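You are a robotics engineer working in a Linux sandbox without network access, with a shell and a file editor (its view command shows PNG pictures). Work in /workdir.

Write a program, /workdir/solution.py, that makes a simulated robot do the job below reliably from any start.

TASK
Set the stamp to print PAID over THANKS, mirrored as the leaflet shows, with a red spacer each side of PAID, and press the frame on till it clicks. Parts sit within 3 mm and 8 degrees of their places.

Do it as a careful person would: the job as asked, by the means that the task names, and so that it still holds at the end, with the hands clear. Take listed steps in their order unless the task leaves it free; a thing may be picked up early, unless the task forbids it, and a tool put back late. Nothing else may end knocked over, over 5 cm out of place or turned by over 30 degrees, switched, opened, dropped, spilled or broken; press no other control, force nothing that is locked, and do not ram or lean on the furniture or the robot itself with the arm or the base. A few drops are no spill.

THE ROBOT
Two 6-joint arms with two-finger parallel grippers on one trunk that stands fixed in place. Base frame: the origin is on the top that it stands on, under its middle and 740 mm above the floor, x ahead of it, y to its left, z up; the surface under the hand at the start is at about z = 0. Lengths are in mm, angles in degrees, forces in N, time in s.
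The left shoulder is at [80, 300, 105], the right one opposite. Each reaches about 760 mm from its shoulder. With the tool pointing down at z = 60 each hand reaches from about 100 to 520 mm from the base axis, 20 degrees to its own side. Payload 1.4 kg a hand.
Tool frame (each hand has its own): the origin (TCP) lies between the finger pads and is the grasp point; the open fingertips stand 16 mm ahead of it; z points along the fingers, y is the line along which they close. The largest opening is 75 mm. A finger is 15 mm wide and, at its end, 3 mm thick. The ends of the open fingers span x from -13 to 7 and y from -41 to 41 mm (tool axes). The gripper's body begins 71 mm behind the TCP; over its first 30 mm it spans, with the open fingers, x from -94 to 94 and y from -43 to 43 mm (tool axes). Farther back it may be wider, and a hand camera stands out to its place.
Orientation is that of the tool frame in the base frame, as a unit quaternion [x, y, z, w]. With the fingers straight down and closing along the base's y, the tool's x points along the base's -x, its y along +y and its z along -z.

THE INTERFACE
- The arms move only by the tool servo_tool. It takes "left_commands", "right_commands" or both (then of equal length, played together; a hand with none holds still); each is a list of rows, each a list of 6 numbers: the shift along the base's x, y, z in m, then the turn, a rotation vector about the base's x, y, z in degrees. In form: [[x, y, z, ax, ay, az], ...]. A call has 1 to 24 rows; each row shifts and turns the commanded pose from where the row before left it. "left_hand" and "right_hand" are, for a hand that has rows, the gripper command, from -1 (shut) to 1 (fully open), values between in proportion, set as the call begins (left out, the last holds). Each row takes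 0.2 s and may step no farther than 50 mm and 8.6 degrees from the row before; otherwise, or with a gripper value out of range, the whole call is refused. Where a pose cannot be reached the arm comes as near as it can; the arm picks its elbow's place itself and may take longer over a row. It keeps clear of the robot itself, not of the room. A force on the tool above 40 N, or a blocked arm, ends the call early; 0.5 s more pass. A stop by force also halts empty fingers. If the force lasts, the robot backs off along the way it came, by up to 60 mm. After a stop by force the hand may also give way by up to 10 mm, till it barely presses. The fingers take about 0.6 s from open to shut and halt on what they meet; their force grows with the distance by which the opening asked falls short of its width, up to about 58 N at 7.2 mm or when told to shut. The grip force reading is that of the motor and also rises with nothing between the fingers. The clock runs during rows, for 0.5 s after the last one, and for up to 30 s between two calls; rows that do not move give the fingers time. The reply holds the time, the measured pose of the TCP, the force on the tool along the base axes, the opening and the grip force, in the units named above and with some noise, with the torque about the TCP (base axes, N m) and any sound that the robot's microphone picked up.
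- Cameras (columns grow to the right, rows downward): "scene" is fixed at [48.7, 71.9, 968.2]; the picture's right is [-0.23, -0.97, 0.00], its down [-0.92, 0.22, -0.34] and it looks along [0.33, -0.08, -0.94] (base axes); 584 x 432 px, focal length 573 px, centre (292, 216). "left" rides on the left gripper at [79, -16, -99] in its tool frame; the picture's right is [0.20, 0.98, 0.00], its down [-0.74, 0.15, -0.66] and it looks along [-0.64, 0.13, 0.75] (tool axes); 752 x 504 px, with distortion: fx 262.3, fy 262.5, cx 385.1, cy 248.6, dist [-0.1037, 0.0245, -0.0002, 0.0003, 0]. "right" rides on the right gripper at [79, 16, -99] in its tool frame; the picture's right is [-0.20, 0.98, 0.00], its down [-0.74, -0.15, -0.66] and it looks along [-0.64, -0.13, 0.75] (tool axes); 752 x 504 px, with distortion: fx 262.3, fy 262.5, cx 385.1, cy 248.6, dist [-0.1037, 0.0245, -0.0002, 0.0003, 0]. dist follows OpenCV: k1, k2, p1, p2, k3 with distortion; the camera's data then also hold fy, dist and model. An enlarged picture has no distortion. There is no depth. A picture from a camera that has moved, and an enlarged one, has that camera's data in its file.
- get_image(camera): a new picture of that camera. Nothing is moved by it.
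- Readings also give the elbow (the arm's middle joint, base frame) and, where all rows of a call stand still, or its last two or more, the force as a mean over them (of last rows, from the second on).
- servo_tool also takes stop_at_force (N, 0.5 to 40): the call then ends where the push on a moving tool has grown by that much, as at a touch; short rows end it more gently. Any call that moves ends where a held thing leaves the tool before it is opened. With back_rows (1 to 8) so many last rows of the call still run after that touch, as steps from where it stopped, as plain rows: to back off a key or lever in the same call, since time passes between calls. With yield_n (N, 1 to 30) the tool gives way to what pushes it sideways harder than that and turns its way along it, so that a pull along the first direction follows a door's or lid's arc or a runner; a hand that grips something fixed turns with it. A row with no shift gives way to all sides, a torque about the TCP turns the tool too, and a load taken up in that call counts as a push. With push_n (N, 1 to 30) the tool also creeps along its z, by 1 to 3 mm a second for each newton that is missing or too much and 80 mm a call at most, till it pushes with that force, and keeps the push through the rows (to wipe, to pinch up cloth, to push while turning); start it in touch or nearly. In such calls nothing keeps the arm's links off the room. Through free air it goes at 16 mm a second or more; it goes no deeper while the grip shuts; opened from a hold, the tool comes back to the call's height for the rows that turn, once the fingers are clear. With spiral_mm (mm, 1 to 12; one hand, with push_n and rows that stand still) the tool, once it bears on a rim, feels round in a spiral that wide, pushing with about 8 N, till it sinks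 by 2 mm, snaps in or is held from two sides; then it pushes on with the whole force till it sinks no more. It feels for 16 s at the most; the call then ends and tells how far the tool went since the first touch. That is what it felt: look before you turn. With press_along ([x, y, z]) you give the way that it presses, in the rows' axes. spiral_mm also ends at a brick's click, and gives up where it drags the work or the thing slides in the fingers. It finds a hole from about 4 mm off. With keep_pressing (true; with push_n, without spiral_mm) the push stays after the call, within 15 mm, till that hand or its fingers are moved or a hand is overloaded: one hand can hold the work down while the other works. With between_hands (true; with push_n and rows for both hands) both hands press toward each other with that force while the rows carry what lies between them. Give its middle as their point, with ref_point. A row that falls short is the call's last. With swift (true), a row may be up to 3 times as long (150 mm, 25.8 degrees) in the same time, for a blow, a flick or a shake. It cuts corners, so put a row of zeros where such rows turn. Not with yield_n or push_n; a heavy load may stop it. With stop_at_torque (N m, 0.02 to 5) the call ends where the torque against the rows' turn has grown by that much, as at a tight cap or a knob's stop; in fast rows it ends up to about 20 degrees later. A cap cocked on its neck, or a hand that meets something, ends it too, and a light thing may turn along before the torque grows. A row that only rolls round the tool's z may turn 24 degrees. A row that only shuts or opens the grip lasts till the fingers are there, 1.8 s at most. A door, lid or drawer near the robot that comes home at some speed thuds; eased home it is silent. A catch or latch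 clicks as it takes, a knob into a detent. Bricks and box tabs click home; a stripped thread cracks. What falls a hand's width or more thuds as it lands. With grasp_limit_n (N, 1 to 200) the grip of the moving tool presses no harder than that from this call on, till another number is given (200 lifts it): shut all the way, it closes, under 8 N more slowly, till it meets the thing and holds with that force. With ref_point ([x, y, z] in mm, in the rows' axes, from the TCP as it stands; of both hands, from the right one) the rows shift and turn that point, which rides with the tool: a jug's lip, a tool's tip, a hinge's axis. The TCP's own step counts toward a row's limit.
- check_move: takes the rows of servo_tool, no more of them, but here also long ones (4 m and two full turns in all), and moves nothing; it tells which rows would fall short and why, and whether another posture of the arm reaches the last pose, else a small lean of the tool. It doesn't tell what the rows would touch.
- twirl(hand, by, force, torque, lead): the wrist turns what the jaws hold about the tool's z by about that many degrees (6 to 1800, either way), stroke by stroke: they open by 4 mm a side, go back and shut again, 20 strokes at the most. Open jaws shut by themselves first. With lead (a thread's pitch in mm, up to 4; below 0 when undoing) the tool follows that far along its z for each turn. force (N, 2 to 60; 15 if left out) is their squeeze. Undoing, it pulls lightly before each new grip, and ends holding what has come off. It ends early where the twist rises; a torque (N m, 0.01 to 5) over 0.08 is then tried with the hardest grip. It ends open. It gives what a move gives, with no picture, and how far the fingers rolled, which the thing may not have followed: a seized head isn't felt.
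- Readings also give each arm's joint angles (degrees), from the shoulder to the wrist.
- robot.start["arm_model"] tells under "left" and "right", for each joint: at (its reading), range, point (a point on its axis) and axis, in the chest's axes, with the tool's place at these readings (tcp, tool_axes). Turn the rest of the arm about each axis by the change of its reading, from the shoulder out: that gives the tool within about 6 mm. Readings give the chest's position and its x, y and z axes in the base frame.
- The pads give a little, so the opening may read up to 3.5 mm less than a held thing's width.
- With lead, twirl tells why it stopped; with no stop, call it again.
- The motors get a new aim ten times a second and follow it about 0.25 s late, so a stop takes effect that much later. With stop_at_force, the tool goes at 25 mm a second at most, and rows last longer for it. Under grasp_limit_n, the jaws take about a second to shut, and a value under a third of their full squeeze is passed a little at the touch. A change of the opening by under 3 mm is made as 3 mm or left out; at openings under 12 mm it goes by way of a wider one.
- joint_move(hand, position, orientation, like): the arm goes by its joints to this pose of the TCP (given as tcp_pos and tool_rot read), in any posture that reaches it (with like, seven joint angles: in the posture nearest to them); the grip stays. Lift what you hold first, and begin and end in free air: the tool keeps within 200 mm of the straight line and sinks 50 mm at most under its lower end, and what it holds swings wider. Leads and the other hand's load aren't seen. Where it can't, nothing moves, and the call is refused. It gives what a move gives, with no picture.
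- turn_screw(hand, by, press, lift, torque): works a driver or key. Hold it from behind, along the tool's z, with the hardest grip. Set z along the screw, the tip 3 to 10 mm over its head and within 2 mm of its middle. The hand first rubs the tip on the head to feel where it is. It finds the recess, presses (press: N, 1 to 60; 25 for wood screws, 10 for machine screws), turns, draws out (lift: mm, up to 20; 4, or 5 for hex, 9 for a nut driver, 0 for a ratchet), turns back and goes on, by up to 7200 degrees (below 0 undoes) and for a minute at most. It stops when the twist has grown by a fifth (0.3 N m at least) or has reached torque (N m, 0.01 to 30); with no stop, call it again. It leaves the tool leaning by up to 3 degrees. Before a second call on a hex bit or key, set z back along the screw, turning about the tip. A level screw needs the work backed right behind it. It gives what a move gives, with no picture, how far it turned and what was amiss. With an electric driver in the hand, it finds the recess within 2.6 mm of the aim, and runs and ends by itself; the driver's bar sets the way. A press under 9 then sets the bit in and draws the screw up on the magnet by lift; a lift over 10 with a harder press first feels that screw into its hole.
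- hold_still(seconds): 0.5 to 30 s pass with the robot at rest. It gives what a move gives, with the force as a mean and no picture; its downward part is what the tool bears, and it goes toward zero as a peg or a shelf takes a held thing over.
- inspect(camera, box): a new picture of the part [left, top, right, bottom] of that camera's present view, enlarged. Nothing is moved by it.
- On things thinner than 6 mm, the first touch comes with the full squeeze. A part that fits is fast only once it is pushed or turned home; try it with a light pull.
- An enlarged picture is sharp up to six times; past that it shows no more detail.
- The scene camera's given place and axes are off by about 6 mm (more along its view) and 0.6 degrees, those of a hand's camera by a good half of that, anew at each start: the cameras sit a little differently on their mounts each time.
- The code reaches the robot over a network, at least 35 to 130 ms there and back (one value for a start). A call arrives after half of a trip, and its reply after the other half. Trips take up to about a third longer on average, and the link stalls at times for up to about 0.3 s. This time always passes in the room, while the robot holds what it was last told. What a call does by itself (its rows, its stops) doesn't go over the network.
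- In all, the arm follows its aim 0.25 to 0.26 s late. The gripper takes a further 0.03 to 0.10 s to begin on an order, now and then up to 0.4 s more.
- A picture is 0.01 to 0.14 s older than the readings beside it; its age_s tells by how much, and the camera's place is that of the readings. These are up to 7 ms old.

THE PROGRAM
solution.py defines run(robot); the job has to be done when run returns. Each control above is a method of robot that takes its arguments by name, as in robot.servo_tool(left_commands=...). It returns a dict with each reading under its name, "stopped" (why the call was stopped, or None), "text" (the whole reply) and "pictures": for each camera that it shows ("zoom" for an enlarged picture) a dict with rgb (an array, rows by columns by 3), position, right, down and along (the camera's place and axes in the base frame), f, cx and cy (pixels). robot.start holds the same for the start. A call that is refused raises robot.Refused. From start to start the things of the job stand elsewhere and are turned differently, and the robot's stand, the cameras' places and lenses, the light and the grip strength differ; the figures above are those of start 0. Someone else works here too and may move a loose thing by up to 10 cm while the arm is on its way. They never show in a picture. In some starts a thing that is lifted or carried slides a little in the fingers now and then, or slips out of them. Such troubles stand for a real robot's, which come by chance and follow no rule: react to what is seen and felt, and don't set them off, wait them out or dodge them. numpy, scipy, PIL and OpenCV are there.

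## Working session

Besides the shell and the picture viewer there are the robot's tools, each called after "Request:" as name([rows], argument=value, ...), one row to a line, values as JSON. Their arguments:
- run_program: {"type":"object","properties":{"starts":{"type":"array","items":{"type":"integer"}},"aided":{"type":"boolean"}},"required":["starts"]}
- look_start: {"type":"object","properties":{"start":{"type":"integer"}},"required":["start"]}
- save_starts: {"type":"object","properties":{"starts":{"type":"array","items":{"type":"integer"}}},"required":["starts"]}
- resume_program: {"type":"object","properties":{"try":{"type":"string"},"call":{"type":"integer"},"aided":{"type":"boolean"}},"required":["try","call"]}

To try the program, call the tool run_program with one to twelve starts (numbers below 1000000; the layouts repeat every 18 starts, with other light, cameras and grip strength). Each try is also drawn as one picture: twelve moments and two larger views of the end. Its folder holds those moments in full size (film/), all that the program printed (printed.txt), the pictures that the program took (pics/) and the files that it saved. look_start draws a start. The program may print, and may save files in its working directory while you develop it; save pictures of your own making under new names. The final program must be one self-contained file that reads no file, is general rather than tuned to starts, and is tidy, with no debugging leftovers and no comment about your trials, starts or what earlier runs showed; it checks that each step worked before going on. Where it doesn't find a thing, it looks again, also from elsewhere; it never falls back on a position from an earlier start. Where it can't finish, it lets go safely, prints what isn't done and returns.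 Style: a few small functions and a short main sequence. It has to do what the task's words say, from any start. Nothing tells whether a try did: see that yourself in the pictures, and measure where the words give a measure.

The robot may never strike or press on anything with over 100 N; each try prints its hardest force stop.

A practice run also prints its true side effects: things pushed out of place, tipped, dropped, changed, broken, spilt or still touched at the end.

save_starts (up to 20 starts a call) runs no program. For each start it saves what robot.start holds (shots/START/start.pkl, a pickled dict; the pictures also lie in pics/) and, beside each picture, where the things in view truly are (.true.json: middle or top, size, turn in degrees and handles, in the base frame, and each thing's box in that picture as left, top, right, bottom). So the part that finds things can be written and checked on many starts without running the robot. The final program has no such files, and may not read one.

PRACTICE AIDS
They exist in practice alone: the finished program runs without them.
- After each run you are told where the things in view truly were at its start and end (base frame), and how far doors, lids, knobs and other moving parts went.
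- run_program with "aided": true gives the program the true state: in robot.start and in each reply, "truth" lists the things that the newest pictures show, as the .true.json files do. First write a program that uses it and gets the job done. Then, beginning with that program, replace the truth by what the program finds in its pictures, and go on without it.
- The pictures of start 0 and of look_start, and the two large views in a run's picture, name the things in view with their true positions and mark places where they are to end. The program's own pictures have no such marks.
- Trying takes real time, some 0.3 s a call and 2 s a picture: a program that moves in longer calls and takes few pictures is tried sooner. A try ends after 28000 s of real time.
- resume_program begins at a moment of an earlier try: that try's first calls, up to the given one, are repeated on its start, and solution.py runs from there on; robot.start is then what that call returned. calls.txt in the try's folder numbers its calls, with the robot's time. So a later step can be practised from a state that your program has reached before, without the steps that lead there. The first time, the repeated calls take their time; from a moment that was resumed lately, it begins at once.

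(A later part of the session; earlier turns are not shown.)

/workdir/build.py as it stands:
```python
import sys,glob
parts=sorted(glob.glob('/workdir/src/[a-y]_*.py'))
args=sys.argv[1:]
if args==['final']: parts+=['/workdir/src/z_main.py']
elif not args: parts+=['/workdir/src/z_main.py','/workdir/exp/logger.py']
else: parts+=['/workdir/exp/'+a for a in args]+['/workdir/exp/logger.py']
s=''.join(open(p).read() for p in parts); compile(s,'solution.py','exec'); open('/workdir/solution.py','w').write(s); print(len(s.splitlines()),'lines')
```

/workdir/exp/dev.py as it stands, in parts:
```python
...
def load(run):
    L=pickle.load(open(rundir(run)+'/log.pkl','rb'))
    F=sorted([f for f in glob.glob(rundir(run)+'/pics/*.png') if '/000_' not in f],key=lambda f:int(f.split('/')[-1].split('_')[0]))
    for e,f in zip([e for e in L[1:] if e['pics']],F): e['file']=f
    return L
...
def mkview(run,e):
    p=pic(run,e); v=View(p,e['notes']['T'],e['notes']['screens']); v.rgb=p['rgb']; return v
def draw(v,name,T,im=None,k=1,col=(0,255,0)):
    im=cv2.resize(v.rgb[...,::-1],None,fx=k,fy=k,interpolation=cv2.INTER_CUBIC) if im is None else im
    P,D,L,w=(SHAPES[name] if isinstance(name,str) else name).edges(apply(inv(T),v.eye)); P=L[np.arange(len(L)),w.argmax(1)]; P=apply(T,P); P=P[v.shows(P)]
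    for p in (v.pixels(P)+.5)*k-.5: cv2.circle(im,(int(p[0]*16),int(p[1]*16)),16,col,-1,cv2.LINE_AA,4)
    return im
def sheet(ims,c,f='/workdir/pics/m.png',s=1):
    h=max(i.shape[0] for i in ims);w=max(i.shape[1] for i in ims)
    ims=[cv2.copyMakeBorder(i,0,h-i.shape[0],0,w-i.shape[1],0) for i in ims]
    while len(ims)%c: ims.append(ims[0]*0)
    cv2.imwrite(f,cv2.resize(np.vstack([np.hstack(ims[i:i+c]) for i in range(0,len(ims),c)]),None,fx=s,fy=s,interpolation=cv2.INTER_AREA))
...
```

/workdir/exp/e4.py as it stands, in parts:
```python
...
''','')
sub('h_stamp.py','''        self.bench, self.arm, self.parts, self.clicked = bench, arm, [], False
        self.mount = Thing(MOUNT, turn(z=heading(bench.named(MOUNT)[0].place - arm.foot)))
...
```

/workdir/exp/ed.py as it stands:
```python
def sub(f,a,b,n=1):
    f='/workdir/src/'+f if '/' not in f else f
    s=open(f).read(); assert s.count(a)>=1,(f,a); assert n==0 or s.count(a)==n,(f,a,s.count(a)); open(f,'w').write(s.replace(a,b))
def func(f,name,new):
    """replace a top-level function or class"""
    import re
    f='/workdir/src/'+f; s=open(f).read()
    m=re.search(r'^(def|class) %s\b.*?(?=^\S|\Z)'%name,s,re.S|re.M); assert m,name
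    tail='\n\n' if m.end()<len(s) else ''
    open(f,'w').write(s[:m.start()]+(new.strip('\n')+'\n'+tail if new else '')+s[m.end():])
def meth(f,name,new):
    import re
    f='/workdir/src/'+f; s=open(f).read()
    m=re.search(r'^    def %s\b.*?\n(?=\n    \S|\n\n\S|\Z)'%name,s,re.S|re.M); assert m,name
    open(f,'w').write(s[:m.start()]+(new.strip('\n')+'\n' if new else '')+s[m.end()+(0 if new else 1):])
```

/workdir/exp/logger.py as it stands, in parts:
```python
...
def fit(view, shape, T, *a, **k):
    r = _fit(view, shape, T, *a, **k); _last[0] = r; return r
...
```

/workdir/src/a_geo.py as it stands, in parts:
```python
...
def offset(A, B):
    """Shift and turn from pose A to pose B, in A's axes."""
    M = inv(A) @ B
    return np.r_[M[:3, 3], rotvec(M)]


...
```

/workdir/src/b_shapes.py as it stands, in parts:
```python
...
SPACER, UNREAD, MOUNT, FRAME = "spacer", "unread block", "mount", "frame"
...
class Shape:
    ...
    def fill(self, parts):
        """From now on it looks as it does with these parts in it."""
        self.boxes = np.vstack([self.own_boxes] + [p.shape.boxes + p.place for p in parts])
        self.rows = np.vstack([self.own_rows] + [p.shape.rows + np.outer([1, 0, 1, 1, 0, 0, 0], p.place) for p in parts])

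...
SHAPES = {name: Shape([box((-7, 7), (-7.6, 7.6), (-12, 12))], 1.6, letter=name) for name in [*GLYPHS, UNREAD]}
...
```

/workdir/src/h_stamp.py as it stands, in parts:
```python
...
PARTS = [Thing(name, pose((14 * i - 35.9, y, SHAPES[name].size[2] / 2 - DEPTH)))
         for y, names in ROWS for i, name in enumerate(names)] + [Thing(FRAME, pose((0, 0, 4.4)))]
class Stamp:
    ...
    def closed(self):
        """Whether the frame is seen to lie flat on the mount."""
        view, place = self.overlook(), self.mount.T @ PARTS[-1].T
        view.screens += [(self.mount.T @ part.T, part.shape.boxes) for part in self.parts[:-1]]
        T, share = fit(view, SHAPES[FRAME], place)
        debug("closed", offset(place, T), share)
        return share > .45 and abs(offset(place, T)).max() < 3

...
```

View /workdir/pics/m.png

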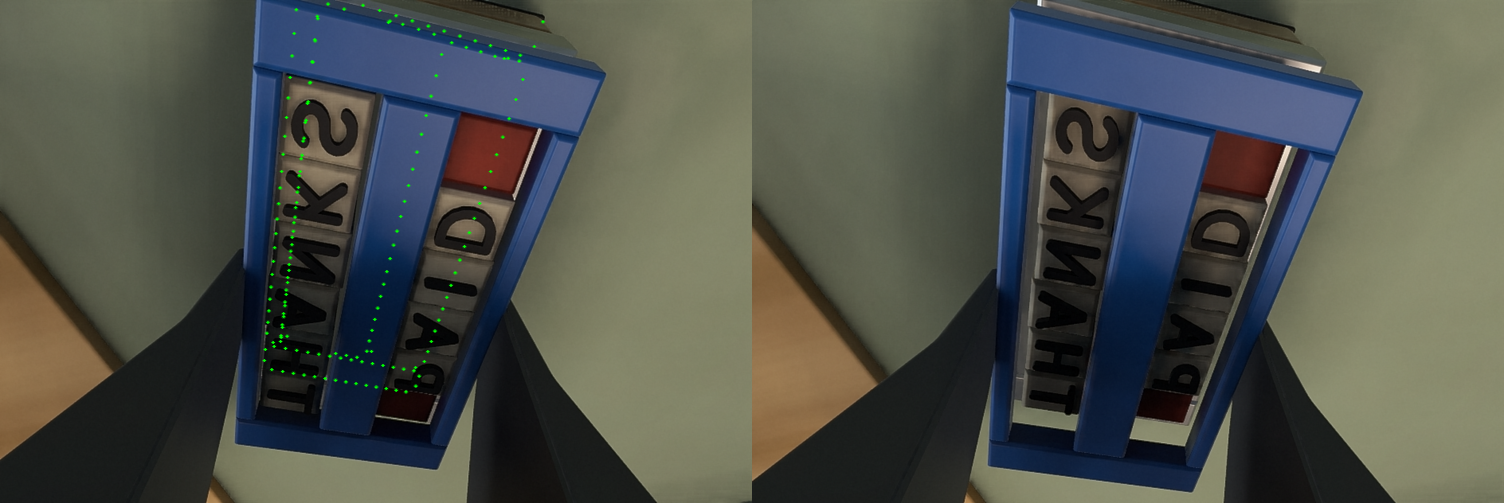

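```bash
cd /workdir/exp; python - <<'E'
from ed import *
sub('/workdir/exp/dev.py',"    for e,f in zip([e for e in L[1:] if e['pics']],F): e['file']=f","    for e,f in zip([e for e in L[1:] if e['pics']][::-1],F[::-1]): e['file']=f")
E
python - <<'E'
from dev import *
def debug(*a): print(*a)
L=load('22:0'); e=L[196]; v=mkview('22:0',e)
T=[val for k,val in e['notes'].items() if k.startswith('fit')][0]; print(T[1]); T=T[0]
place=T@PARTS[-1].T
v.screens+=[(T@p.T,p.shape.boxes) for p in PARTS[:-1]]
F,share=fit(v,SHAPES[FRAME],place); print(offset(place,F),share)
e2=L[176]; v2=mkview('22:0',e2); T2=[val for k,val in e2['notes'].items() if k.startswith('fit')][0]; print(T2[1])
SHAPES[MOUNT].fill(PARTS[:-1])
sheet([draw(v,FRAME,F),draw(v2,MOUNT,T2[0])],2)
print([(e['n'],round(val[1],2)) for e in L[159:] for k,val in e.get('notes',{}).items() if k.startswith('fit')])
E
```

```text
0.6898713318385409
[ 1.19 -0.05 -0.14 -1.74  1.5   0.03] 0.8307612892146135
0.671226118985833
[(159, np.float64(0.83)), (160, np.float64(0.69)), (162, np.float64(0.72)), (164, np.float64(0.69)), (166, np.float64(0.69)), (168, np.float64(0.69)), (170, np.float64(0.69)), (172, np.float64(0.67)), (174, np.float64(0.67)), (176, np.float64(0.67)), (178, np.float64(0.68)), (180, np.float64(0.72)), (182, np.float64(0.72)), (184, np.float64(0.67)), (186, np.float64(0.63)), (196, np.float64(0.69))]
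```

View /workdir/pics/m.png

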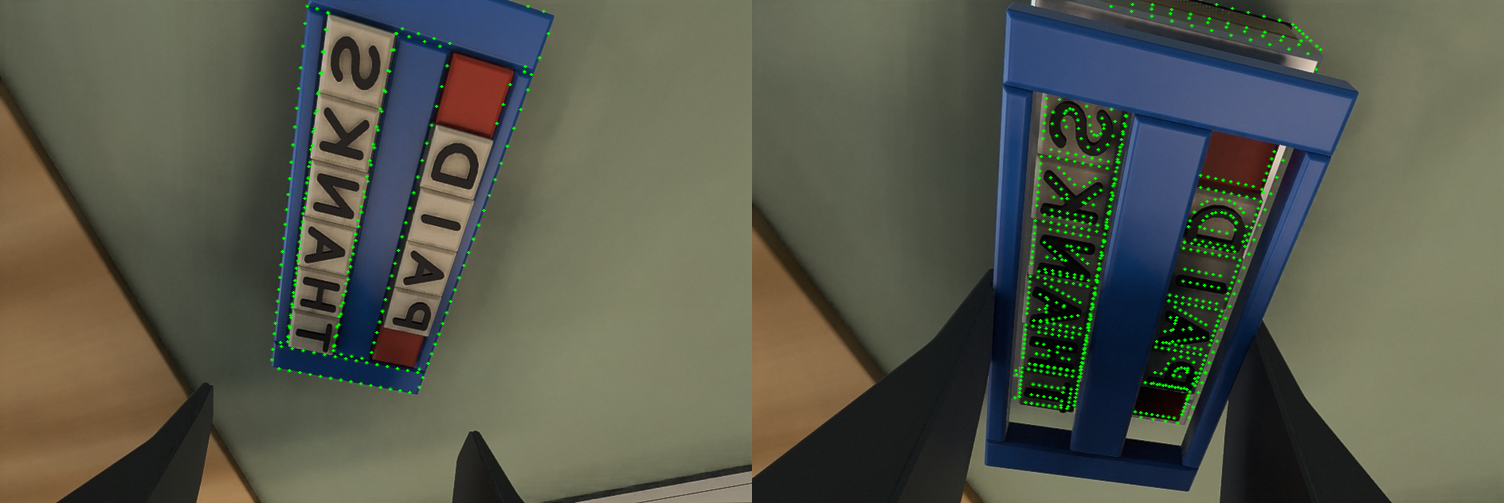

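```bash
cd /workdir/exp; python - <<'E'
from ed import *
sub('h_stamp.py',"abs(offset(place, T)).max() < 3","(abs(offset(place, T)) < (3, 3, 3, 8, 8, 8)).all()")
E
cd ..; python build.py; python -m pyflakes solution.py 2>&1 | head
```

```text
1405 lines
python3.13: No module named pyflakes
```

Request:
run_program(starts=[21,27,23,20,19,25,6,8,15,22,30,35], aided=true)

```text
start 21: the program ran to its end; ended at 329 s after 270 calls; force stops 0; side effects: none; picture: runs/023_start21/film.png
truly, at the start (base frame, mm): stamp mount middle [329.0, 18.0, 18.0], turned 166.0 degrees; blank spacer middle [508.0, -320.0, 19.0], turned 174.0 degrees; letter p block middle [349.0, -190.0, 21.0], turned 70.0 degrees; letter a block middle [430.0, -255.0, 21.0], turned 35.0 degrees; letter i block middle [289.0, -344.0, 13.0], turned -69.0 degrees; letter d block middle [130.0, -335.0, 13.0], turned 53.0 degrees; blank spacer middle [406.0, -52.0, 7.0], turned -85.0 degrees; letter t block middle [76.0, -134.0, 13.0], turned 82.0 degrees; letter h block middle [350.0, -323.0, 21.0], turned 115.0 degrees; letter a block middle [499.0, -102.0, 21.0], turned 22.0 degrees; letter n block middle [452.0, -299.0, 21.0], turned -28.0 degrees; letter k block middle [399.0, -219.0, 21.0], turned -176.0 degrees; letter s block middle [174.0, -88.0, 13.0], turned 60.0 degrees; type frame middle [485.0, -200.0, 13.0], turned -90.0 degrees; letter l block middle [365.0, -228.0, 21.0], turned 176.0 degrees; type board middle [370.0, -200.0, 4.0], turned -90.0 degrees
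truly, at the end (base frame, mm): stamp mount middle [329.0, 18.0, 18.0], turned 166.0 degrees; blank spacer middle [304.0, 40.0, 37.0], turned -14.0 degrees; letter p block middle [349.0, -190.0, 21.0], turned 70.0 degrees; letter a block middle [430.0, -255.0, 21.0], turned 35.0 degrees; letter i block middle [289.0, -344.0, 13.0], turned -69.0 degrees; letter d block middle [130.0, -335.0, 13.0], turned 53.0 degrees; blank spacer middle [406.0, -52.0, 7.0], turned -85.0 degrees; letter t block middle [76.0, -134.0, 13.0], turned 82.0 degrees; letter h block middle [350.0, -323.0, 21.0], turned 115.0 degrees; letter a block middle [499.0, -102.0, 21.0], turned 22.0 degrees; letter n block middle [452.0, -299.0, 21.0], turned -28.0 degrees; letter k block middle [399.0, -219.0, 21.0], turned -176.0 degrees; letter s block middle [174.0, -88.0, 13.0], turned 60.0 degrees; type frame middle [485.0, -200.0, 13.0], turned -90.0 degrees; letter l block middle [365.0, -228.0, 21.0], turned 176.0 degrees; letter e block middle [310.0, -172.0, 21.0], turned -91.0 degrees
Not done: the right arm has no way there. Still to go in: D, I, A, P, spacer, S, K, N, A, H, T, frame.
calls 271 cpu 78

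start 27: the program ran to its end; ended at 1270 s after 1183 calls; force stops 0; side effects: none; picture: runs/023_start27/film.png
truly, at the start (base frame, mm): stamp mount middle [285.0, 198.0, 18.0], turned 58.0 degrees; blank spacer middle [302.0, -17.0, 19.0], turned 77.0 degrees; letter p block middle [452.0, -138.0, 21.0], turned -35.0 degrees; letter a block middle [268.0, -129.0, 21.0], turned -99.0 degrees; letter i block middle [80.0, 30.0, 13.0], turned -42.0 degrees; letter d block middle [138.0, -51.0, 13.0], turned -135.0 degrees; blank spacer middle [269.0, 62.0, 19.0], turned -34.0 degrees; letter t block middle [174.0, 55.0, 21.0], turned -75.0 degrees; letter h block middle [402.0, -171.0, 21.0], turned -53.0 degrees; letter a block middle [355.0, -164.0, 21.0], turned 33.0 degrees; letter n block middle [430.0, 61.0, 21.0], turned -165.0 degrees; letter k block middle [287.0, -169.0, 21.0], turned -14.0 degrees; letter s block middle [33.0, -160.0, 13.0], turned 42.0 degrees; type frame middle [435.0, -50.0, 13.0], turned -90.0 degrees; stamp leaflet middle [570.0, 220.0, 133.0], turned -90.0 degrees; letter l block middle [315.0, -78.0, 21.0], turned 176.0 degrees
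truly, at the end (base frame, mm): stamp mount middle [285.0, 198.0, 18.0], turned 58.0 degrees; blank spacer middle [157.0, 142.0, 11.0], turned 120.0 degrees; letter p block middle [291.0, 228.0, 42.0], turned 45.0 degrees; letter a block middle [277.0, 215.0, 40.0], turned 58.0 degrees; letter i block middle [268.0, 200.0, 39.0], turned -122.0 degrees; letter d block middle [260.0, 188.0, 39.0], turned 58.0 degrees; blank spacer middle [253.0, 176.0, 37.0], turned 58.0 degrees; letter t block middle [174.0, 55.0, 21.0], turned -75.0 degrees; letter h block middle [402.0, -171.0, 21.0], turned -53.0 degrees; letter a block middle [355.0, -164.0, 21.0], turned 33.0 degrees; letter n block middle [430.0, 61.0, 21.0], turned -165.0 degrees; letter k block middle [287.0, -169.0, 21.0], turned -14.0 degrees; letter s block middle [33.0, -160.0, 13.0], turned 42.0 degrees; type frame middle [435.0, -50.0, 13.0], turned -90.0 degrees; letter l block middle [315.0, -78.0, 21.0], turned 176.0 degrees; stamp leaflet middle [570.0, 220.0, 133.0], turned -90.0 degrees
Not done: no P is in sight. Still to go in: P, spacer, S, K, N, A, H, T, frame.
calls 1184 cpu 357

start 23: the program ran to its end; ended at 1727 s after 1508 calls; force stops 0; side effects: none; picture: runs/023_start23/film.png
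truly, at the start (base frame, mm): stamp mount middle [199.0, 235.0, 18.0], turned -32.0 degrees; blank spacer middle [380.0, -137.0, 11.0], turned 153.0 degrees; letter p block middle [162.0, -77.0, 21.0], turned 118.0 degrees; letter a block middle [197.0, -197.0, 8.0], turned -8.0 degrees; letter i block middle [-87.0, 45.0, 13.0], turned 82.0 degrees; letter d block middle [73.0, -58.0, 21.0], turned -21.0 degrees; blank spacer middle [209.0, 69.0, 19.0], turned -177.0 degrees; letter t block middle [87.0, 51.0, 21.0], turned 56.0 degrees; letter h block middle [309.0, -164.0, 21.0], turned 159.0 degrees; letter a block middle [168.0, 68.0, 21.0], turned -175.0 degrees; letter n block middle [266.0, 98.0, 8.0], turned 0.0 degrees; letter k block middle [340.0, -95.0, 21.0], turned 35.0 degrees; letter s block middle [85.0, 16.0, 21.0], turned -13.0 degrees; type frame middle [327.0, -14.0, 13.0], turned 92.0 degrees; stamp leaflet middle [482.0, 212.0, 133.0], turned -90.0 degrees; letter l block middle [215.0, -78.0, 21.0], turned 176.0 degrees
truly, at the end (base frame, mm): stamp mount middle [217.0, 183.0, 18.0], turned -24.0 degrees; blank spacer middle [255.0, 183.0, 37.0], turned -24.0 degrees; letter p block middle [242.0, 189.0, 39.0], turned -24.0 degrees; letter a block middle [247.0, -18.0, 21.0], turned 175.0 degrees; letter i block middle [216.0, 200.0, 39.0], turned -24.0 degrees; letter d block middle [203.0, 206.0, 39.0], turned -24.0 degrees; blank spacer middle [191.0, 212.0, 37.0], turned 156.0 degrees; letter t block middle [85.0, 50.0, 21.0], turned 56.0 degrees; letter h block middle [308.0, -164.0, 21.0], turned 159.0 degrees; letter a block middle [229.0, 195.0, 39.0], turned -24.0 degrees; letter n block middle [254.0, 330.0, 13.0], turned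 158.0 degrees; letter k block middle [150.0, -93.0, 21.0], turned 4.0 degrees; letter s block middle [179.0, 183.0, 39.0], turned -24.0 degrees; type frame middle [325.0, -14.0, 13.0], turned 92.0 degrees; stamp leaflet middle [482.0, 212.0, 133.0], turned -90.0 degrees; letter l block middle [214.0, -78.0, 21.0], turned 176.0 degrees
Not done: the K is not where it was. Still to go in: K, N, A, H, T, frame.
calls 1509 cpu 521

start 20: the program ran to its end; ended at 1149 s after 1038 calls; force stops 0; side effects: none; picture: runs/023_start20/film.png
truly, at the start (base frame, mm): stamp mount middle [293.0, 79.0, 18.0], turned 55.0 degrees; blank spacer middle [419.0, -58.0, 19.0], turned -141.0 degrees; letter p block middle [426.0, -201.0, 21.0], turned 59.0 degrees; letter a block middle [416.0, -141.0, 21.0], turned -171.0 degrees; letter i block middle [165.0, -36.0, 13.0], turned 45.0 degrees; letter d block middle [153.0, -272.0, 13.0], turned -146.0 degrees; blank spacer middle [346.0, -295.0, 7.0], turned -110.0 degrees; letter t block middle [302.0, -198.0, 21.0], turned -62.0 degrees; letter h block middle [364.0, -220.0, 21.0], turned -12.0 degrees; letter a block middle [198.0, -27.0, 7.0], turned 171.0 degrees; letter n block middle [547.0, -270.0, 8.0], turned -93.0 degrees; letter k block middle [310.0, -234.0, 21.0], turned -83.0 degrees; type frame middle [506.0, -166.0, 13.0], turned 175.0 degrees; letter l block middle [365.0, -178.0, 21.0], turned 176.0 degrees; type board middle [370.0, -150.0, 4.0], turned -90.0 degrees; letter e block middle [310.0, -122.0, 21.0], turned -91.0 degrees
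truly, at the end (base frame, mm): stamp mount middle [293.0, 79.0, 18.0], turned 55.0 degrees; blank spacer middle [326.0, 99.0, 37.0], turned -126.0 degrees; letter p block middle [283.0, 39.0, 40.0], turned -125.0 degrees; letter a block middle [296.0, 56.0, 39.0], turned -126.0 degrees; letter i block middle [310.0, 76.0, 39.0], turned 54.0 degrees; letter d block middle [318.0, 88.0, 39.0], turned -126.0 degrees; blank spacer middle [156.0, 111.0, 7.0], turned -152.0 degrees; letter t block middle [302.0, -198.0, 21.0], turned -62.0 degrees; letter h block middle [364.0, -220.0, 21.0], turned -12.0 degrees; letter a block middle [231.0, 207.0, 7.0], turned 27.0 degrees; letter n block middle [251.0, 334.0, 13.0], turned 159.0 degrees; letter k block middle [310.0, -234.0, 21.0], turned -83.0 degrees; letter s block middle [301.0, -37.0, 21.0], turned 64.0 degrees; type frame middle [506.0, -166.0, 13.0], turned 175.0 degrees; letter l block middle [365.0, -178.0, 21.0], turned 176.0 degrees; letter e block middle [310.0, -122.0, 21.0], turned -91.0 degrees
Not done: the P is not where it was. Still to go in: P, spacer, S, K, N, A, H, T, frame.
calls 1039 cpu 230

start 19: the program ran to its end; ended at 823 s after 690 calls; force stops 0; side effects: none; picture: runs/023_start19/film.png
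truly, at the start (base frame, mm): stamp mount middle [294.0, 54.0, 18.0], turned 47.0 degrees; blank spacer middle [322.0, -129.0, 19.0], turned 22.0 degrees; letter p block middle [413.0, -215.0, 21.0], turned 19.0 degrees; letter a block middle [360.0, -175.0, 21.0], turned -105.0 degrees; letter i block middle [241.0, -120.0, 21.0], turned -38.0 degrees; letter d block middle [283.0, -210.0, 21.0], turned 134.0 degrees; blank spacer middle [488.0, -97.0, 19.0], turned -72.0 degrees; letter t block middle [281.0, -353.0, 7.0], turned 172.0 degrees; letter h block middle [378.0, -321.0, 21.0], turned -179.0 degrees; letter a block middle [425.0, -326.0, 21.0], turned -176.0 degrees; letter n block middle [347.0, -52.0, 7.0], turned 64.0 degrees; letter k block middle [455.0, -121.0, 21.0], turned -56.0 degrees; letter s block middle [134.0, -217.0, 13.0], turned -6.0 degrees; type frame middle [498.0, -290.0, 13.0], turned 120.0 degrees; letter l block middle [360.0, -231.0, 21.0], turned 177.0 degrees; type board middle [365.0, -203.0, 4.0], turned -89.0 degrees
truly, at the end (base frame, mm): stamp mount middle [294.0, 54.0, 18.0], turned 47.0 degrees; blank spacer middle [330.0, 70.0, 37.0], turned 47.0 degrees; letter p block middle [291.0, 29.0, 39.0], turned -133.0 degrees; letter a block middle [301.0, 39.0, 39.0], turned -133.0 degrees; letter i block middle [311.0, 50.0, 39.0], turned -133.0 degrees; letter d block middle [320.0, 60.0, 39.0], turned -133.0 degrees; blank spacer middle [488.0, -97.0, 19.0], turned -72.0 degrees; letter t block middle [281.0, -353.0, 7.0], turned 172.0 degrees; letter h block middle [378.0, -321.0, 21.0], turned -179.0 degrees; letter a block middle [425.0, -326.0, 21.0], turned -176.0 degrees; letter n block middle [347.0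, -52.0, 7.0], turned 64.0 degrees; letter k block middle [455.0, -121.0, 21.0], turned -56.0 degrees; letter s block middle [134.0, -217.0, 13.0], turned -6.0 degrees; type frame middle [498.0, -290.0, 13.0], turned 120.0 degrees; letter l block middle [360.0, -232.0, 21.0], turned 177.0 degrees; letter e block middle [304.0, -177.0, 21.0], turned -90.0 degrees
Not done: the right hand has no grip on the spacer. Still to go in: spacer, S, K, N, A, H, T, frame.
calls 691 cpu 177

start 25: the program ran to its end; ended at 1723 s after 1672 calls; force stops 0; side effects: none; picture: runs/023_start25/film.png
truly, at the start (base frame, mm): stamp mount middle [267.0, 72.0, 18.0], turned 92.0 degrees; blank spacer middle [418.0, -139.0, 19.0], turned -92.0 degrees; letter p block middle [474.0, -269.0, 21.0], turned 27.0 degrees; letter a block middle [347.0, -297.0, 7.0], turned 175.0 degrees; letter i block middle [245.0, -293.0, 7.0], turned -23.0 degrees; letter d block middle [202.0, -145.0, 7.0], turned -97.0 degrees; blank spacer middle [433.0, -74.0, 19.0], turned 142.0 degrees; letter t block middle [160.0, -49.0, 13.0], turned 32.0 degrees; letter h block middle [514.0, -228.0, 21.0], turned 167.0 degrees; letter a block middle [471.0, -63.0, 21.0], turned 78.0 degrees; letter n block middle [422.0, -240.0, 21.0], turned -95.0 degrees; letter k block middle [420.0, -298.0, 8.0], turned -170.0 degrees; type frame middle [485.0, -150.0, 13.0], turned -90.0 degrees; stamp leaflet middle [544.0, 224.0, 133.0], turned -107.0 degrees; letter l block middle [365.0, -178.0, 21.0], turned 176.0 degrees; type board middle [370.0, -150.0, 4.0], turned -90.0 degrees
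truly, at the end (base frame, mm): stamp mount middle [267.0, 72.0, 18.0], turned 93.0 degrees; blank spacer middle [140.0, 129.0, 11.0], turned -60.0 degrees; letter p block middle [284.0, 52.0, 40.0], turned -88.0 degrees; letter a block middle [254.0, 333.0, 13.0], turned -142.0 degrees; letter i block middle [282.0, 80.0, 39.0], turned 93.0 degrees; letter d block middle [281.0, 94.0, 39.0], turned -87.0 degrees; blank spacer middle [280.0, 108.0, 37.0], turned 93.0 degrees; letter t block middle [160.0, -49.0, 13.0], turned 32.0 degrees; letter h block middle [514.0, -228.0, 21.0], turned 167.0 degrees; letter a block middle [282.0, 66.0, 39.0], turned -87.0 degrees; letter n block middle [422.0, -240.0, 21.0], turned -95.0 degrees; letter k block middle [184.0, 94.0, 13.0], turned -104.0 degrees; letter s block middle [273.0, -204.0, 21.0], turned 107.0 degrees; type frame middle [485.0, -150.0, 13.0], turned -90.0 degrees; letter l block middle [365.0, -178.0, 21.0], turned 176.0 degrees; letter e block middle [310.0, -122.0, 21.0], turned -91.0 degrees
Not done: no P is in sight. Still to go in: P, spacer, S, K, N, A, H, T, frame.
calls 1673 cpu 430

start 6: the program ran to its end; ended at 378 s after 349 calls; force stops 0; side effects: none; picture: runs/023_start6/film.png
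truly, at the start (base frame, mm): stamp mount middle [261.0, 198.0, 18.0], turned -49.0 degrees; blank spacer middle [386.0, -22.0, 19.0], turned 51.0 degrees; letter p block middle [367.0, 19.0, 21.0], turned 16.0 degrees; letter a block middle [497.0, -46.0, 21.0], turned 105.0 degrees; letter i block middle [109.0, -91.0, 13.0], turned -63.0 degrees; letter d block middle [223.0, -167.0, 21.0], turned 114.0 degrees; blank spacer middle [401.0, -148.0, 19.0], turned 32.0 degrees; letter t block middle [197.0, 9.0, 7.0], turned 107.0 degrees; letter h block middle [328.0, 48.0, 7.0], turned -103.0 degrees; letter a block middle [409.0, -192.0, 21.0], turned 104.0 degrees; letter n block middle [315.0, -23.0, 21.0], turned 44.0 degrees; letter k block middle [372.0, -188.0, 21.0], turned -144.0 degrees; letter s block middle [163.0, -205.0, 13.0], turned 34.0 degrees; type frame middle [491.0, -127.0, 13.0], turned 93.0 degrees; stamp leaflet middle [538.0, 256.0, 133.0], turned -93.0 degrees; letter l block middle [365.0, -128.0, 21.0], turned 176.0 degrees
truly, at the end (base frame, mm): stamp mount middle [261.0, 198.0, 18.0], turned -49.0 degrees; blank spacer middle [249.0, 235.0, 37.0], turned 131.0 degrees; letter p block middle [366.0, 18.0, 21.0], turned 16.0 degrees; letter a block middle [496.0, -46.0, 21.0], turned 105.0 degrees; letter i block middle [109.0, -91.0, 13.0], turned -63.0 degrees; letter d block middle [259.0, 225.0, 39.0], turned -49.0 degrees; blank spacer middle [401.0, -148.0, 19.0], turned 32.0 degrees; letter t block middle [197.0, 9.0, 7.0], turned 107.0 degrees; letter h block middle [328.0, 48.0, 7.0], turned -103.0 degrees; letter a block middle [409.0, -193.0, 21.0], turned 104.0 degrees; letter n block middle [314.0, -24.0, 21.0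], turned 45.0 degrees; letter k block middle [372.0, -188.0, 21.0], turned -144.0 degrees; letter s block middle [163.0, -205.0, 13.0], turned 34.0 degrees; type frame middle [491.0, -127.0, 13.0], turned 93.0 degrees; letter l block middle [365.0, -129.0, 21.0], turned 176.0 degrees; stamp leaflet middle [538.0, 256.0, 133.0], turned -93.0 degrees
Not done: the left arm has no way there. Still to go in: I, A, P, spacer, S, K, N, A, H, T, frame.
calls 350 cpu 89

start 8: the program ran to its end; ended at 1799 s after 1735 calls; force stops 0; side effects: none; picture: runs/023_start8/film.png
truly, at the start (base frame, mm): stamp mount middle [327.0, 133.0, 18.0], turned -54.0 degrees; blank spacer middle [311.0, -211.0, 19.0], turned 90.0 degrees; letter p block middle [364.0, 43.0, 8.0], turned 5.0 degrees; letter a block middle [419.0, 43.0, 7.0], turned 104.0 degrees; letter i block middle [259.0, -38.0, 21.0], turned -51.0 degrees; letter d block middle [182.0, -227.0, 13.0], turned 57.0 degrees; blank spacer middle [423.0, -136.0, 19.0], turned -142.0 degrees; letter t block middle [278.0, -98.0, 21.0], turned -130.0 degrees; letter h block middle [515.0, -196.0, 21.0], turned -19.0 degrees; letter a block middle [480.0, -202.0, 21.0], turned 4.0 degrees; letter n block middle [359.0, -253.0, 7.0], turned -168.0 degrees; letter k block middle [363.0, -34.0, 21.0], turned 28.0 degrees; letter s block middle [293.0, -17.0, 21.0], turned -141.0 degrees; type frame middle [485.0, -100.0, 13.0], turned -90.0 degrees; letter l block middle [365.0, -128.0, 21.0], turned 176.0 degrees; type board middle [370.0, -100.0, 4.0], turned -90.0 degrees
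truly, at the end (base frame, mm): stamp mount middle [326.0, 134.0, 18.0], turned -53.0 degrees; blank spacer middle [360.0, 114.0, 37.0], turned 127.0 degrees; letter p block middle [351.0, 127.0, 39.0], turned -54.0 degrees; letter a block middle [318.0, 119.0, 39.0], turned -53.0 degrees; letter i block middle [334.0, 149.0, 39.0], turned -54.0 degrees; letter d block middle [326.0, 160.0, 39.0], turned -54.0 degrees; blank spacer middle [317.0, 172.0, 37.0], turned -54.0 degrees; letter t block middle [335.0, 97.0, 39.0], turned -53.0 degrees; letter h block middle [326.0, 108.0, 39.0], turned 127.0 degrees; letter a block middle [343.0, 138.0, 39.0], turned -54.0 degrees; letter n block middle [309.0, 131.0, 39.0], turned -53.0 degrees; letter k block middle [301.0, 142.0, 39.0], turned -53.0 degrees; letter s block middle [292.0, 153.0, 39.0], turned 127.0 degrees; type frame middle [326.0, 134.0, 40.0], turned 127.0 degrees; letter l block middle [365.0, -128.0, 21.0], turned 176.0 degrees; type board middle [370.0, -100.0, 4.0], turned -90.0 degrees
Done: the blocks are in and the frame has clicked.
calls 1736 cpu 367

start 15: the program ran to its end; ended at 1220 s after 1226 calls; force stops 0; side effects: none; picture: runs/023_start15/film.png
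truly, at the start (base frame, mm): stamp mount middle [346.0, 146.0, 18.0], turned -14.0 degrees; blank spacer middle [460.0, 16.0, 19.0], turned -116.0 degrees; letter p block middle [383.0, 51.0, 7.0], turned 90.0 degrees; letter a block middle [310.0, -13.0, 21.0], turned 16.0 degrees; letter i block middle [303.0, -246.0, 13.0], turned -62.0 degrees; letter d block middle [40.0, -162.0, 13.0], turned 15.0 degrees; blank spacer middle [326.0, -137.0, 19.0], turned 15.0 degrees; letter t block middle [193.0, -27.0, 7.0], turned -2.0 degrees; letter h block middle [464.0, -67.0, 21.0], turned -40.0 degrees; letter a block middle [424.0, -221.0, 21.0], turned 32.0 degrees; letter n block middle [428.0, -23.0, 21.0], turned 112.0 degrees; letter k block middle [232.0, 21.0, 21.0], turned 8.0 degrees; letter s block middle [158.0, -13.0, 13.0], turned -37.0 degrees; type frame middle [509.0, -154.0, 13.0], turned -127.0 degrees; letter l block middle [365.0, -128.0, 21.0], turned 176.0 degrees; stamp leaflet middle [627.0, 285.0, 133.0], turned -90.0 degrees
truly, at the end (base frame, mm): stamp mount middle [346.0, 146.0, 18.0], turned -14.0 degrees; blank spacer middle [318.0, 168.0, 37.0], turned 165.0 degrees; letter p block middle [190.0, 150.0, 13.0], turned -139.0 degrees; letter a block middle [310.0, -13.0, 21.0], turned 16.0 degrees; letter i block middle [303.0, -246.0, 13.0], turned -62.0 degrees; letter d block middle [40.0, -162.0, 13.0], turned 15.0 degrees; blank spacer middle [326.0, -137.0, 19.0], turned 15.0 degrees; letter t block middle [253.0, 292.0, 13.0], turned -121.0 degrees; letter h block middle [464.0, -67.0, 21.0], turned -40.0 degrees; letter a block middle [424.0, -221.0, 21.0], turned 32.0 degrees; letter n block middle [428.0, -23.0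, 21.0], turned 112.0 degrees; letter k block middle [232.0, 21.0, 21.0], turned 8.0 degrees; letter s block middle [158.0, -13.0, 13.0], turned -37.0 degrees; type frame middle [509.0, -154.0, 13.0], turned -127.0 degrees; letter l block middle [365.0, -128.0, 21.0], turned 176.0 degrees; type board middle [370.0, -100.0, 4.0], turned -90.0 degrees
Not done: the right hand has no grip on the D. Still to go in: D, I, A, P, spacer, S, K, N, A, H, T, frame.
calls 1227 cpu 410

start 22: the program ran to its end; ended at 1254 s after 1201 calls; force stops 0; side effects: none; picture: runs/023_start22/film.png
truly, at the start (base frame, mm): stamp mount middle [350.0, 191.0, 18.0], turned 86.0 degrees; blank spacer middle [457.0, 46.0, 7.0], turned 173.0 degrees; letter p block middle [336.0, -192.0, 21.0], turned 14.0 degrees; letter a block middle [312.0, -23.0, 21.0], turned 58.0 degrees; letter i block middle [222.0, -33.0, 21.0], turned -33.0 degrees; letter d block middle [229.0, -116.0, 21.0], turned 102.0 degrees; blank spacer middle [370.0, -222.0, 19.0], turned 178.0 degrees; letter h block middle [504.0, -179.0, 21.0], turned -165.0 degrees; letter a block middle [494.0, -9.0, 21.0], turned 171.0 degrees; letter n block middle [389.0, 3.0, 21.0], turned 9.0 degrees; letter k block middle [410.0, -124.0, 21.0], turned -153.0 degrees; type frame middle [485.0, -100.0, 13.0], turned -90.0 degrees; letter l block middle [365.0, -128.0, 21.0], turned 176.0 degrees; type board middle [370.0, -100.0, 4.0], turned -90.0 degrees; stamp leaflet middle [620.0, 170.0, 133.0], turned -90.0 degrees; letter e block middle [310.0, -72.0, 21.0], turned -91.0 degrees
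truly, at the end (base frame, mm): stamp mount middle [350.0, 191.0, 18.0], turned 86.0 degrees; blank spacer middle [368.0, 226.0, 37.0], turned -94.0 degrees; letter p block middle [363.0, 158.0, 39.0], turned -95.0 degrees; letter i block middle [366.0, 198.0, 39.0], turned -94.0 degrees; letter d block middle [367.0, 212.0, 39.0], turned -94.0 degrees; blank spacer middle [254.0, 291.0, 11.0], turned -154.0 degrees; letter t block middle [150.0, 0.0, 13.0], turned 91.0 degrees; letter h block middle [504.0, -179.0, 21.0], turned -165.0 degrees; letter a block middle [160.0, 138.0, 13.0], turned -64.0 degrees; letter n block middle [389.0, 3.0, 21.0], turned 9.0 degrees; letter k block middle [410.0, -124.0, 21.0], turned -153.0 degrees; type frame middle [485.0, -100.0, 13.0], turned -90.0 degrees; letter l block middle [365.0, -128.0, 21.0], turned 175.0 degrees; type board middle [370.0, -100.0, 4.0], turned -90.0 degrees; letter e block middle [310.0, -72.0, 21.0], turned -92.0 degrees; stamp leaflet middle [620.0, 170.0, 133.0], turned -90.0 degrees
Not done: no P is in sight. Still to go in: P, spacer, S, K, N, A, H, T, frame.
calls 1202 cpu 281

start 30: the program ran to its end; ended at 1380 s after 1301 calls; force stops 0; side effects: none; picture: runs/023_start30/film.png
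truly, at the start (base frame, mm): stamp mount middle [268.0, 209.0, 18.0], turned -77.0 degrees; blank spacer middle [414.0, -95.0, 19.0], turned 155.0 degrees; letter p block middle [431.0, 17.0, 21.0], turned 139.0 degrees; letter a block middle [334.0, -125.0, 21.0], turned -134.0 degrees; letter i block middle [181.0, -19.0, 13.0], turned -120.0 degrees; blank spacer middle [543.0, -70.0, 7.0], turned -7.0 degrees; letter h block middle [345.0, 43.0, 8.0], turned 5.0 degrees; letter a block middle [426.0, -182.0, 21.0], turned 80.0 degrees; letter k block middle [485.0, -34.0, 21.0], turned 111.0 degrees; letter s block middle [289.0, -245.0, 13.0], turned 154.0 degrees; type frame middle [515.0, -169.0, 13.0], turned 154.0 degrees; letter l block middle [365.0, -128.0, 21.0], turned 176.0 degrees; type board middle [370.0, -100.0, 4.0], turned -90.0 degrees; stamp leaflet middle [620.0, 170.0, 133.0], turned -90.0 degrees; letter e block middle [310.0, -72.0, 21.0], turned -91.0 degrees
truly, at the end (base frame, mm): stamp mount middle [268.0, 210.0, 18.0], turned -77.0 degrees; blank spacer middle [275.0, 248.0, 37.0], turned -77.0 degrees; letter p block middle [288.0, 193.0, 39.0], turned -77.0 degrees; letter a block middle [285.0, 207.0, 39.0], turned -77.0 degrees; letter i block middle [281.0, 221.0, 39.0], turned -77.0 degrees; letter d block middle [278.0, 234.0, 39.0], turned -77.0 degrees; blank spacer middle [291.0, 179.0, 37.0], turned -78.0 degrees; letter t block middle [261.0, 173.0, 39.0], turned -77.0 degrees; letter h block middle [258.0, 186.0, 39.0], turned 103.0 degrees; letter a block middle [254.0, 200.0, 39.0], turned -77.0 degrees; letter n block middle [251.0, 214.0, 39.0], turned -77.0 degrees; letter k block middle [248.0, 227.0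, 39.0], turned -77.0 degrees; letter s block middle [244.0, 241.0, 39.0], turned -77.0 degrees; type frame middle [268.0, 210.0, 40.0], turned -77.0 degrees; letter l block middle [365.0, -128.0, 21.0], turned 176.0 degrees; type board middle [370.0, -100.0, 4.0], turned -90.0 degrees
Done: the blocks are in and the frame has clicked.
calls 1302 cpu 249

start 35: the program ran to its end; ended at 1517 s after 1491 calls; force stops 0; side effects: none; picture: runs/023_start35/film.png
truly, at the start (base frame, mm): stamp mount middle [348.0, 37.0, 18.0], turned 5.0 degrees; blank spacer middle [396.0, -309.0, 19.0], turned 48.0 degrees; letter p block middle [433.0, -121.0, 21.0], turned -135.0 degrees; letter a block middle [497.0, -107.0, 21.0], turned 54.0 degrees; letter i block middle [285.0, -135.0, 21.0], turned -45.0 degrees; letter d block middle [120.0, -172.0, 13.0], turned 105.0 degrees; blank spacer middle [340.0, -54.0, 7.0], turned 7.0 degrees; letter t block middle [44.0, -113.0, 13.0], turned -37.0 degrees; letter h block middle [453.0, -76.0, 21.0], turned 106.0 degrees; letter a block middle [511.0, -324.0, 21.0], turned -22.0 degrees; letter n block middle [365.0, -98.0, 21.0], turned 53.0 degrees; letter k block middle [452.0, -344.0, 7.0], turned 22.0 degrees; letter s block middle [224.0, -86.0, 21.0], turned 119.0 degrees; type frame middle [513.0, -224.0, 13.0], turned 65.0 degrees; letter l block middle [365.0, -228.0, 21.0], turned 176.0 degrees; type board middle [370.0, -200.0, 4.0], turned -90.0 degrees
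truly, at the end (base frame, mm): stamp mount middle [348.0, 37.0, 18.0], turned 5.0 degrees; blank spacer middle [311.0, 50.0, 37.0], turned -175.0 degrees; letter p block middle [379.0, 56.0, 39.0], turned 5.0 degrees; letter a block middle [364.0, 54.0, 39.0], turned 5.0 degrees; letter i block middle [339.0, 52.0, 39.0], turned 5.0 degrees; letter d block middle [325.0, 51.0, 39.0], turned 5.0 degrees; blank spacer middle [249.0, 288.0, 11.0], turned 177.0 degrees; letter t block middle [44.0, -113.0, 13.0], turned -37.0 degrees; letter h block middle [453.0, -76.0, 21.0], turned 106.0 degrees; letter a block middle [271.0, 203.0, 13.0], turned -23.0 degrees; letter n block middle [365.0, -98.0, 21.0], turned 53.0 degrees; letter k block middle [220.0, 128.0, 7.0], turned 64.0 degrees; letter s block middle [224.0, -86.0, 21.0], turned 119.0 degrees; type frame middle [513.0, -224.0, 13.0], turned 65.0 degrees; letter l block middle [365.0, -228.0, 21.0], turned 175.0 degrees; letter e block middle [310.0, -172.0, 21.0], turned -91.0 degrees
Not done: the A is held up above its place. Still to go in: A, P, spacer, S, K, N, A, H, T, frame.
calls 1492 cpu 350
```

```bash
cd /workdir; for s in 21 27 23 20 19 25 6 8 15 22 30 35; do echo "== $s"; grep -E "SETBACK|follow failed|press|closed" runs/023_start$s/dbg.txt | cut -c1-110; done
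```

```text
== 21
206 SETBACK the right arm has no way there
213 SETBACK the left arm has no way there
222 SETBACK the right arm has no way there
229 SETBACK the left arm has no way there
238 SETBACK the right arm has no way there
245 SETBACK the left arm has no way there
254 SETBACK the right arm has no way there
261 SETBACK the left arm has no way there
270 SETBACK the right arm has no way there
== 27
520 SETBACK the spacer did not enter the channel
635 SETBACK no P is in sight
729 SETBACK the P is not where it was
786 SETBACK the spacer did not enter the channel
824 SETBACK the P is not where it was
913 SETBACK no P is in sight
1002 SETBACK no P is in sight
1090 SETBACK no P is in sight
1183 SETBACK no P is in sight
== 23
104 follow failed mount 0.29
104 SETBACK the mount is not where it was
820 follow failed K 0.52
820 SETBACK the K is not where it was
837 SETBACK the K is not where it was
981 follow failed K 0.63
981 SETBACK the K is not where it was
996 SETBACK the K is not where it was
1091 SETBACK the K is not where it was
1161 SETBACK the left arm has no way there
1183 SETBACK the K is not where it was
1320 SETBACK the K is not where it was
1414 SETBACK the K is not where it was
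1485 SETBACK the left arm has no way there
1506 SETBACK the K is not where it was
== 20
279 follow failed unread block 0.62
285 follow failed unread block 0.49
399 follow failed I 0.63
702 SETBACK the spacer did not enter the channel
743 SETBACK the spacer did not enter the channel
827 follow failed unread block 0.58
827 SETBACK the unread block is not where it was
856 follow failed unread block 0.47
856 SETBACK the unread block is not where it was
874 follow failed unread block 0.64
874 SETBACK the unread block is not where it was
888 SETBACK the P is not where it was
900 SETBACK the P is not where it was
1018 follow failed unread block 0.58
1018 SETBACK the unread block is not where it was
1036 SETBACK the P is not where it was
== 19
574 SETBACK the right hand has no grip on the spacer
585 SETBACK the left arm has no way there
603 SETBACK the right hand has no grip on the spacer
614 SETBACK the left arm has no way there
630 SETBACK the right hand has no grip on the spacer
642 SETBACK the left arm has no way there
660 SETBACK the right hand has no grip on the spacer
671 SETBACK the left arm has no way there
688 SETBACK the right hand has no grip on the spacer
== 25
216 follow failed unread block 0.64
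216 SETBACK the unread block is not where it was
384 follow failed unread block 0.65
852 SETBACK the spacer is not in the fingers
1037 SETBACK the spacer did not enter the channel
1080 SETBACK the spacer did not enter the channel
1137 SETBACK the unread block is not in the fingers
1221 SETBACK the unread block is not in the fingers
1282 SETBACK the P is not where it was
1493 SETBACK no P is in sight
1582 SETBACK no P is in sight
1672 SETBACK no P is in sight
== 6
283 SETBACK the left arm has no way there
292 SETBACK the right arm has no way there
299 SETBACK the left arm has no way there
308 SETBACK the right arm has no way there
315 SETBACK the left arm has no way there
324 SETBACK the right arm has no way there
331 SETBACK the left arm has no way there
340 SETBACK the right arm has no way there
347 SETBACK the left arm has no way there
== 8
116 follow failed spacer 0.25
116 SETBACK the spacer is not where it was
277 follow failed D 0.64
277 SETBACK the D is not where it was
308 follow failed D 0.61
753 SETBACK the spacer did not enter the channel
797 SETBACK the spacer did not enter the channel
837 SETBACK the spacer did not enter the channel
1023 follow failed K 0.57
1023 SETBACK the K is not where it was
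1083 follow failed unread block 0.65
1083 SETBACK the unread block is not where it was
1184 SETBACK the P is not where it was
1256 follow failed N 0.42
1260 follow failed N 0.52
1265 SETBACK the N is held up above its place
1280 follow failed N 0.4
1373 SETBACK no spacer is in sight
1726 press 8   0.6   0.3   0.3   0.2  -0.8   0.1 |   1.6  -1.6   8.7 | 
1727 press 16   1.0  -0.3  -1.4   0.2  -1.3   0.1 |   2.8  -1.0  15.4 | snap
1733 closed   0.4   0.0   0.3  -0.8   1.0   0.1 | 0.8764515554989342
== 15
155 SETBACK the spacer did not enter the channel
191 SETBACK the spacer did not enter the channel
292 SETBACK the right hand has no grip on the D
323 SETBACK the D is not in the fingers
351 follow failed unread block 0.58
357 follow failed unread block 0.55
434 follow failed unread block 0.3
434 SETBACK the unread block is not where it was
634 SETBACK the D is not in the fingers
728 SETBACK no D is in sight
828 SETBACK the D is not where it was
980 SETBACK the D is not in the fingers
1076 SETBACK no D is in sight
1223 SETBACK the right hand has no grip on the D
== 22
161 follow failed spacer 0.21
161 SETBACK the spacer is not where it was
177 SETBACK the spacer is not where it was
299 follow failed D 0.65
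337 follow failed D 0.6
342 follow failed D 0.6
347 SETBACK the D is held up above its place
361 follow failed D 0.65
499 SETBACK the A is not in the fingers
750 SETBACK the spacer did not enter the channel
790 SETBACK the spacer did not enter the channel
830 SETBACK the spacer did not enter the channel
892 SETBACK the A is held up above its place
1009 SETBACK no P is in sight
1050 SETBACK the A is held up above its place
1068 SETBACK the A is held up above its place
1087 SETBACK the A is held up above its place
1201 SETBACK no P is in sight
== 30
269 follow failed I 0.55
274 SETBACK the I is held up above its place
287 follow failed I 0.5
310 SETBACK the I did not enter the channel
323 follow failed I 0.51
328 SETBACK the I is held up above its place
344 follow failed I 0.54
1293 press 8  -0.1  -0.3   2.1  -0.8  -1.1  -1.4 |   0.2  -1.1   7.9 | 
1294 press 16   0.4  -1.1   0.6  -0.9  -1.2  -1.4 |   0.6  -0.7  17.7 | snap
1299 closed   0.7  -0.5   3.0  -5.4   2.6  -0.1 | 0.8116913742078588
== 35
137 SETBACK the spacer is not in the fingers
293 follow failed D 0.64
293 SETBACK the D is not where it was
510 follow failed A 0.61
533 SETBACK the A did not enter the channel
546 follow failed A 0.61
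587 follow failed P 0.66
748 SETBACK the spacer did not enter the channel
856 SETBACK the unread block is not in the fingers
882 SETBACK the spacer is not in the fingers
989 SETBACK the spacer is not in the fingers
1102 SETBACK the spacer is not in the fingers
1254 SETBACK the spacer did not enter the channel
1301 SETBACK the spacer did not enter the channel
1350 SETBACK the spacer did not enter the channel
1464 SETBACK the A is held up above its place
```

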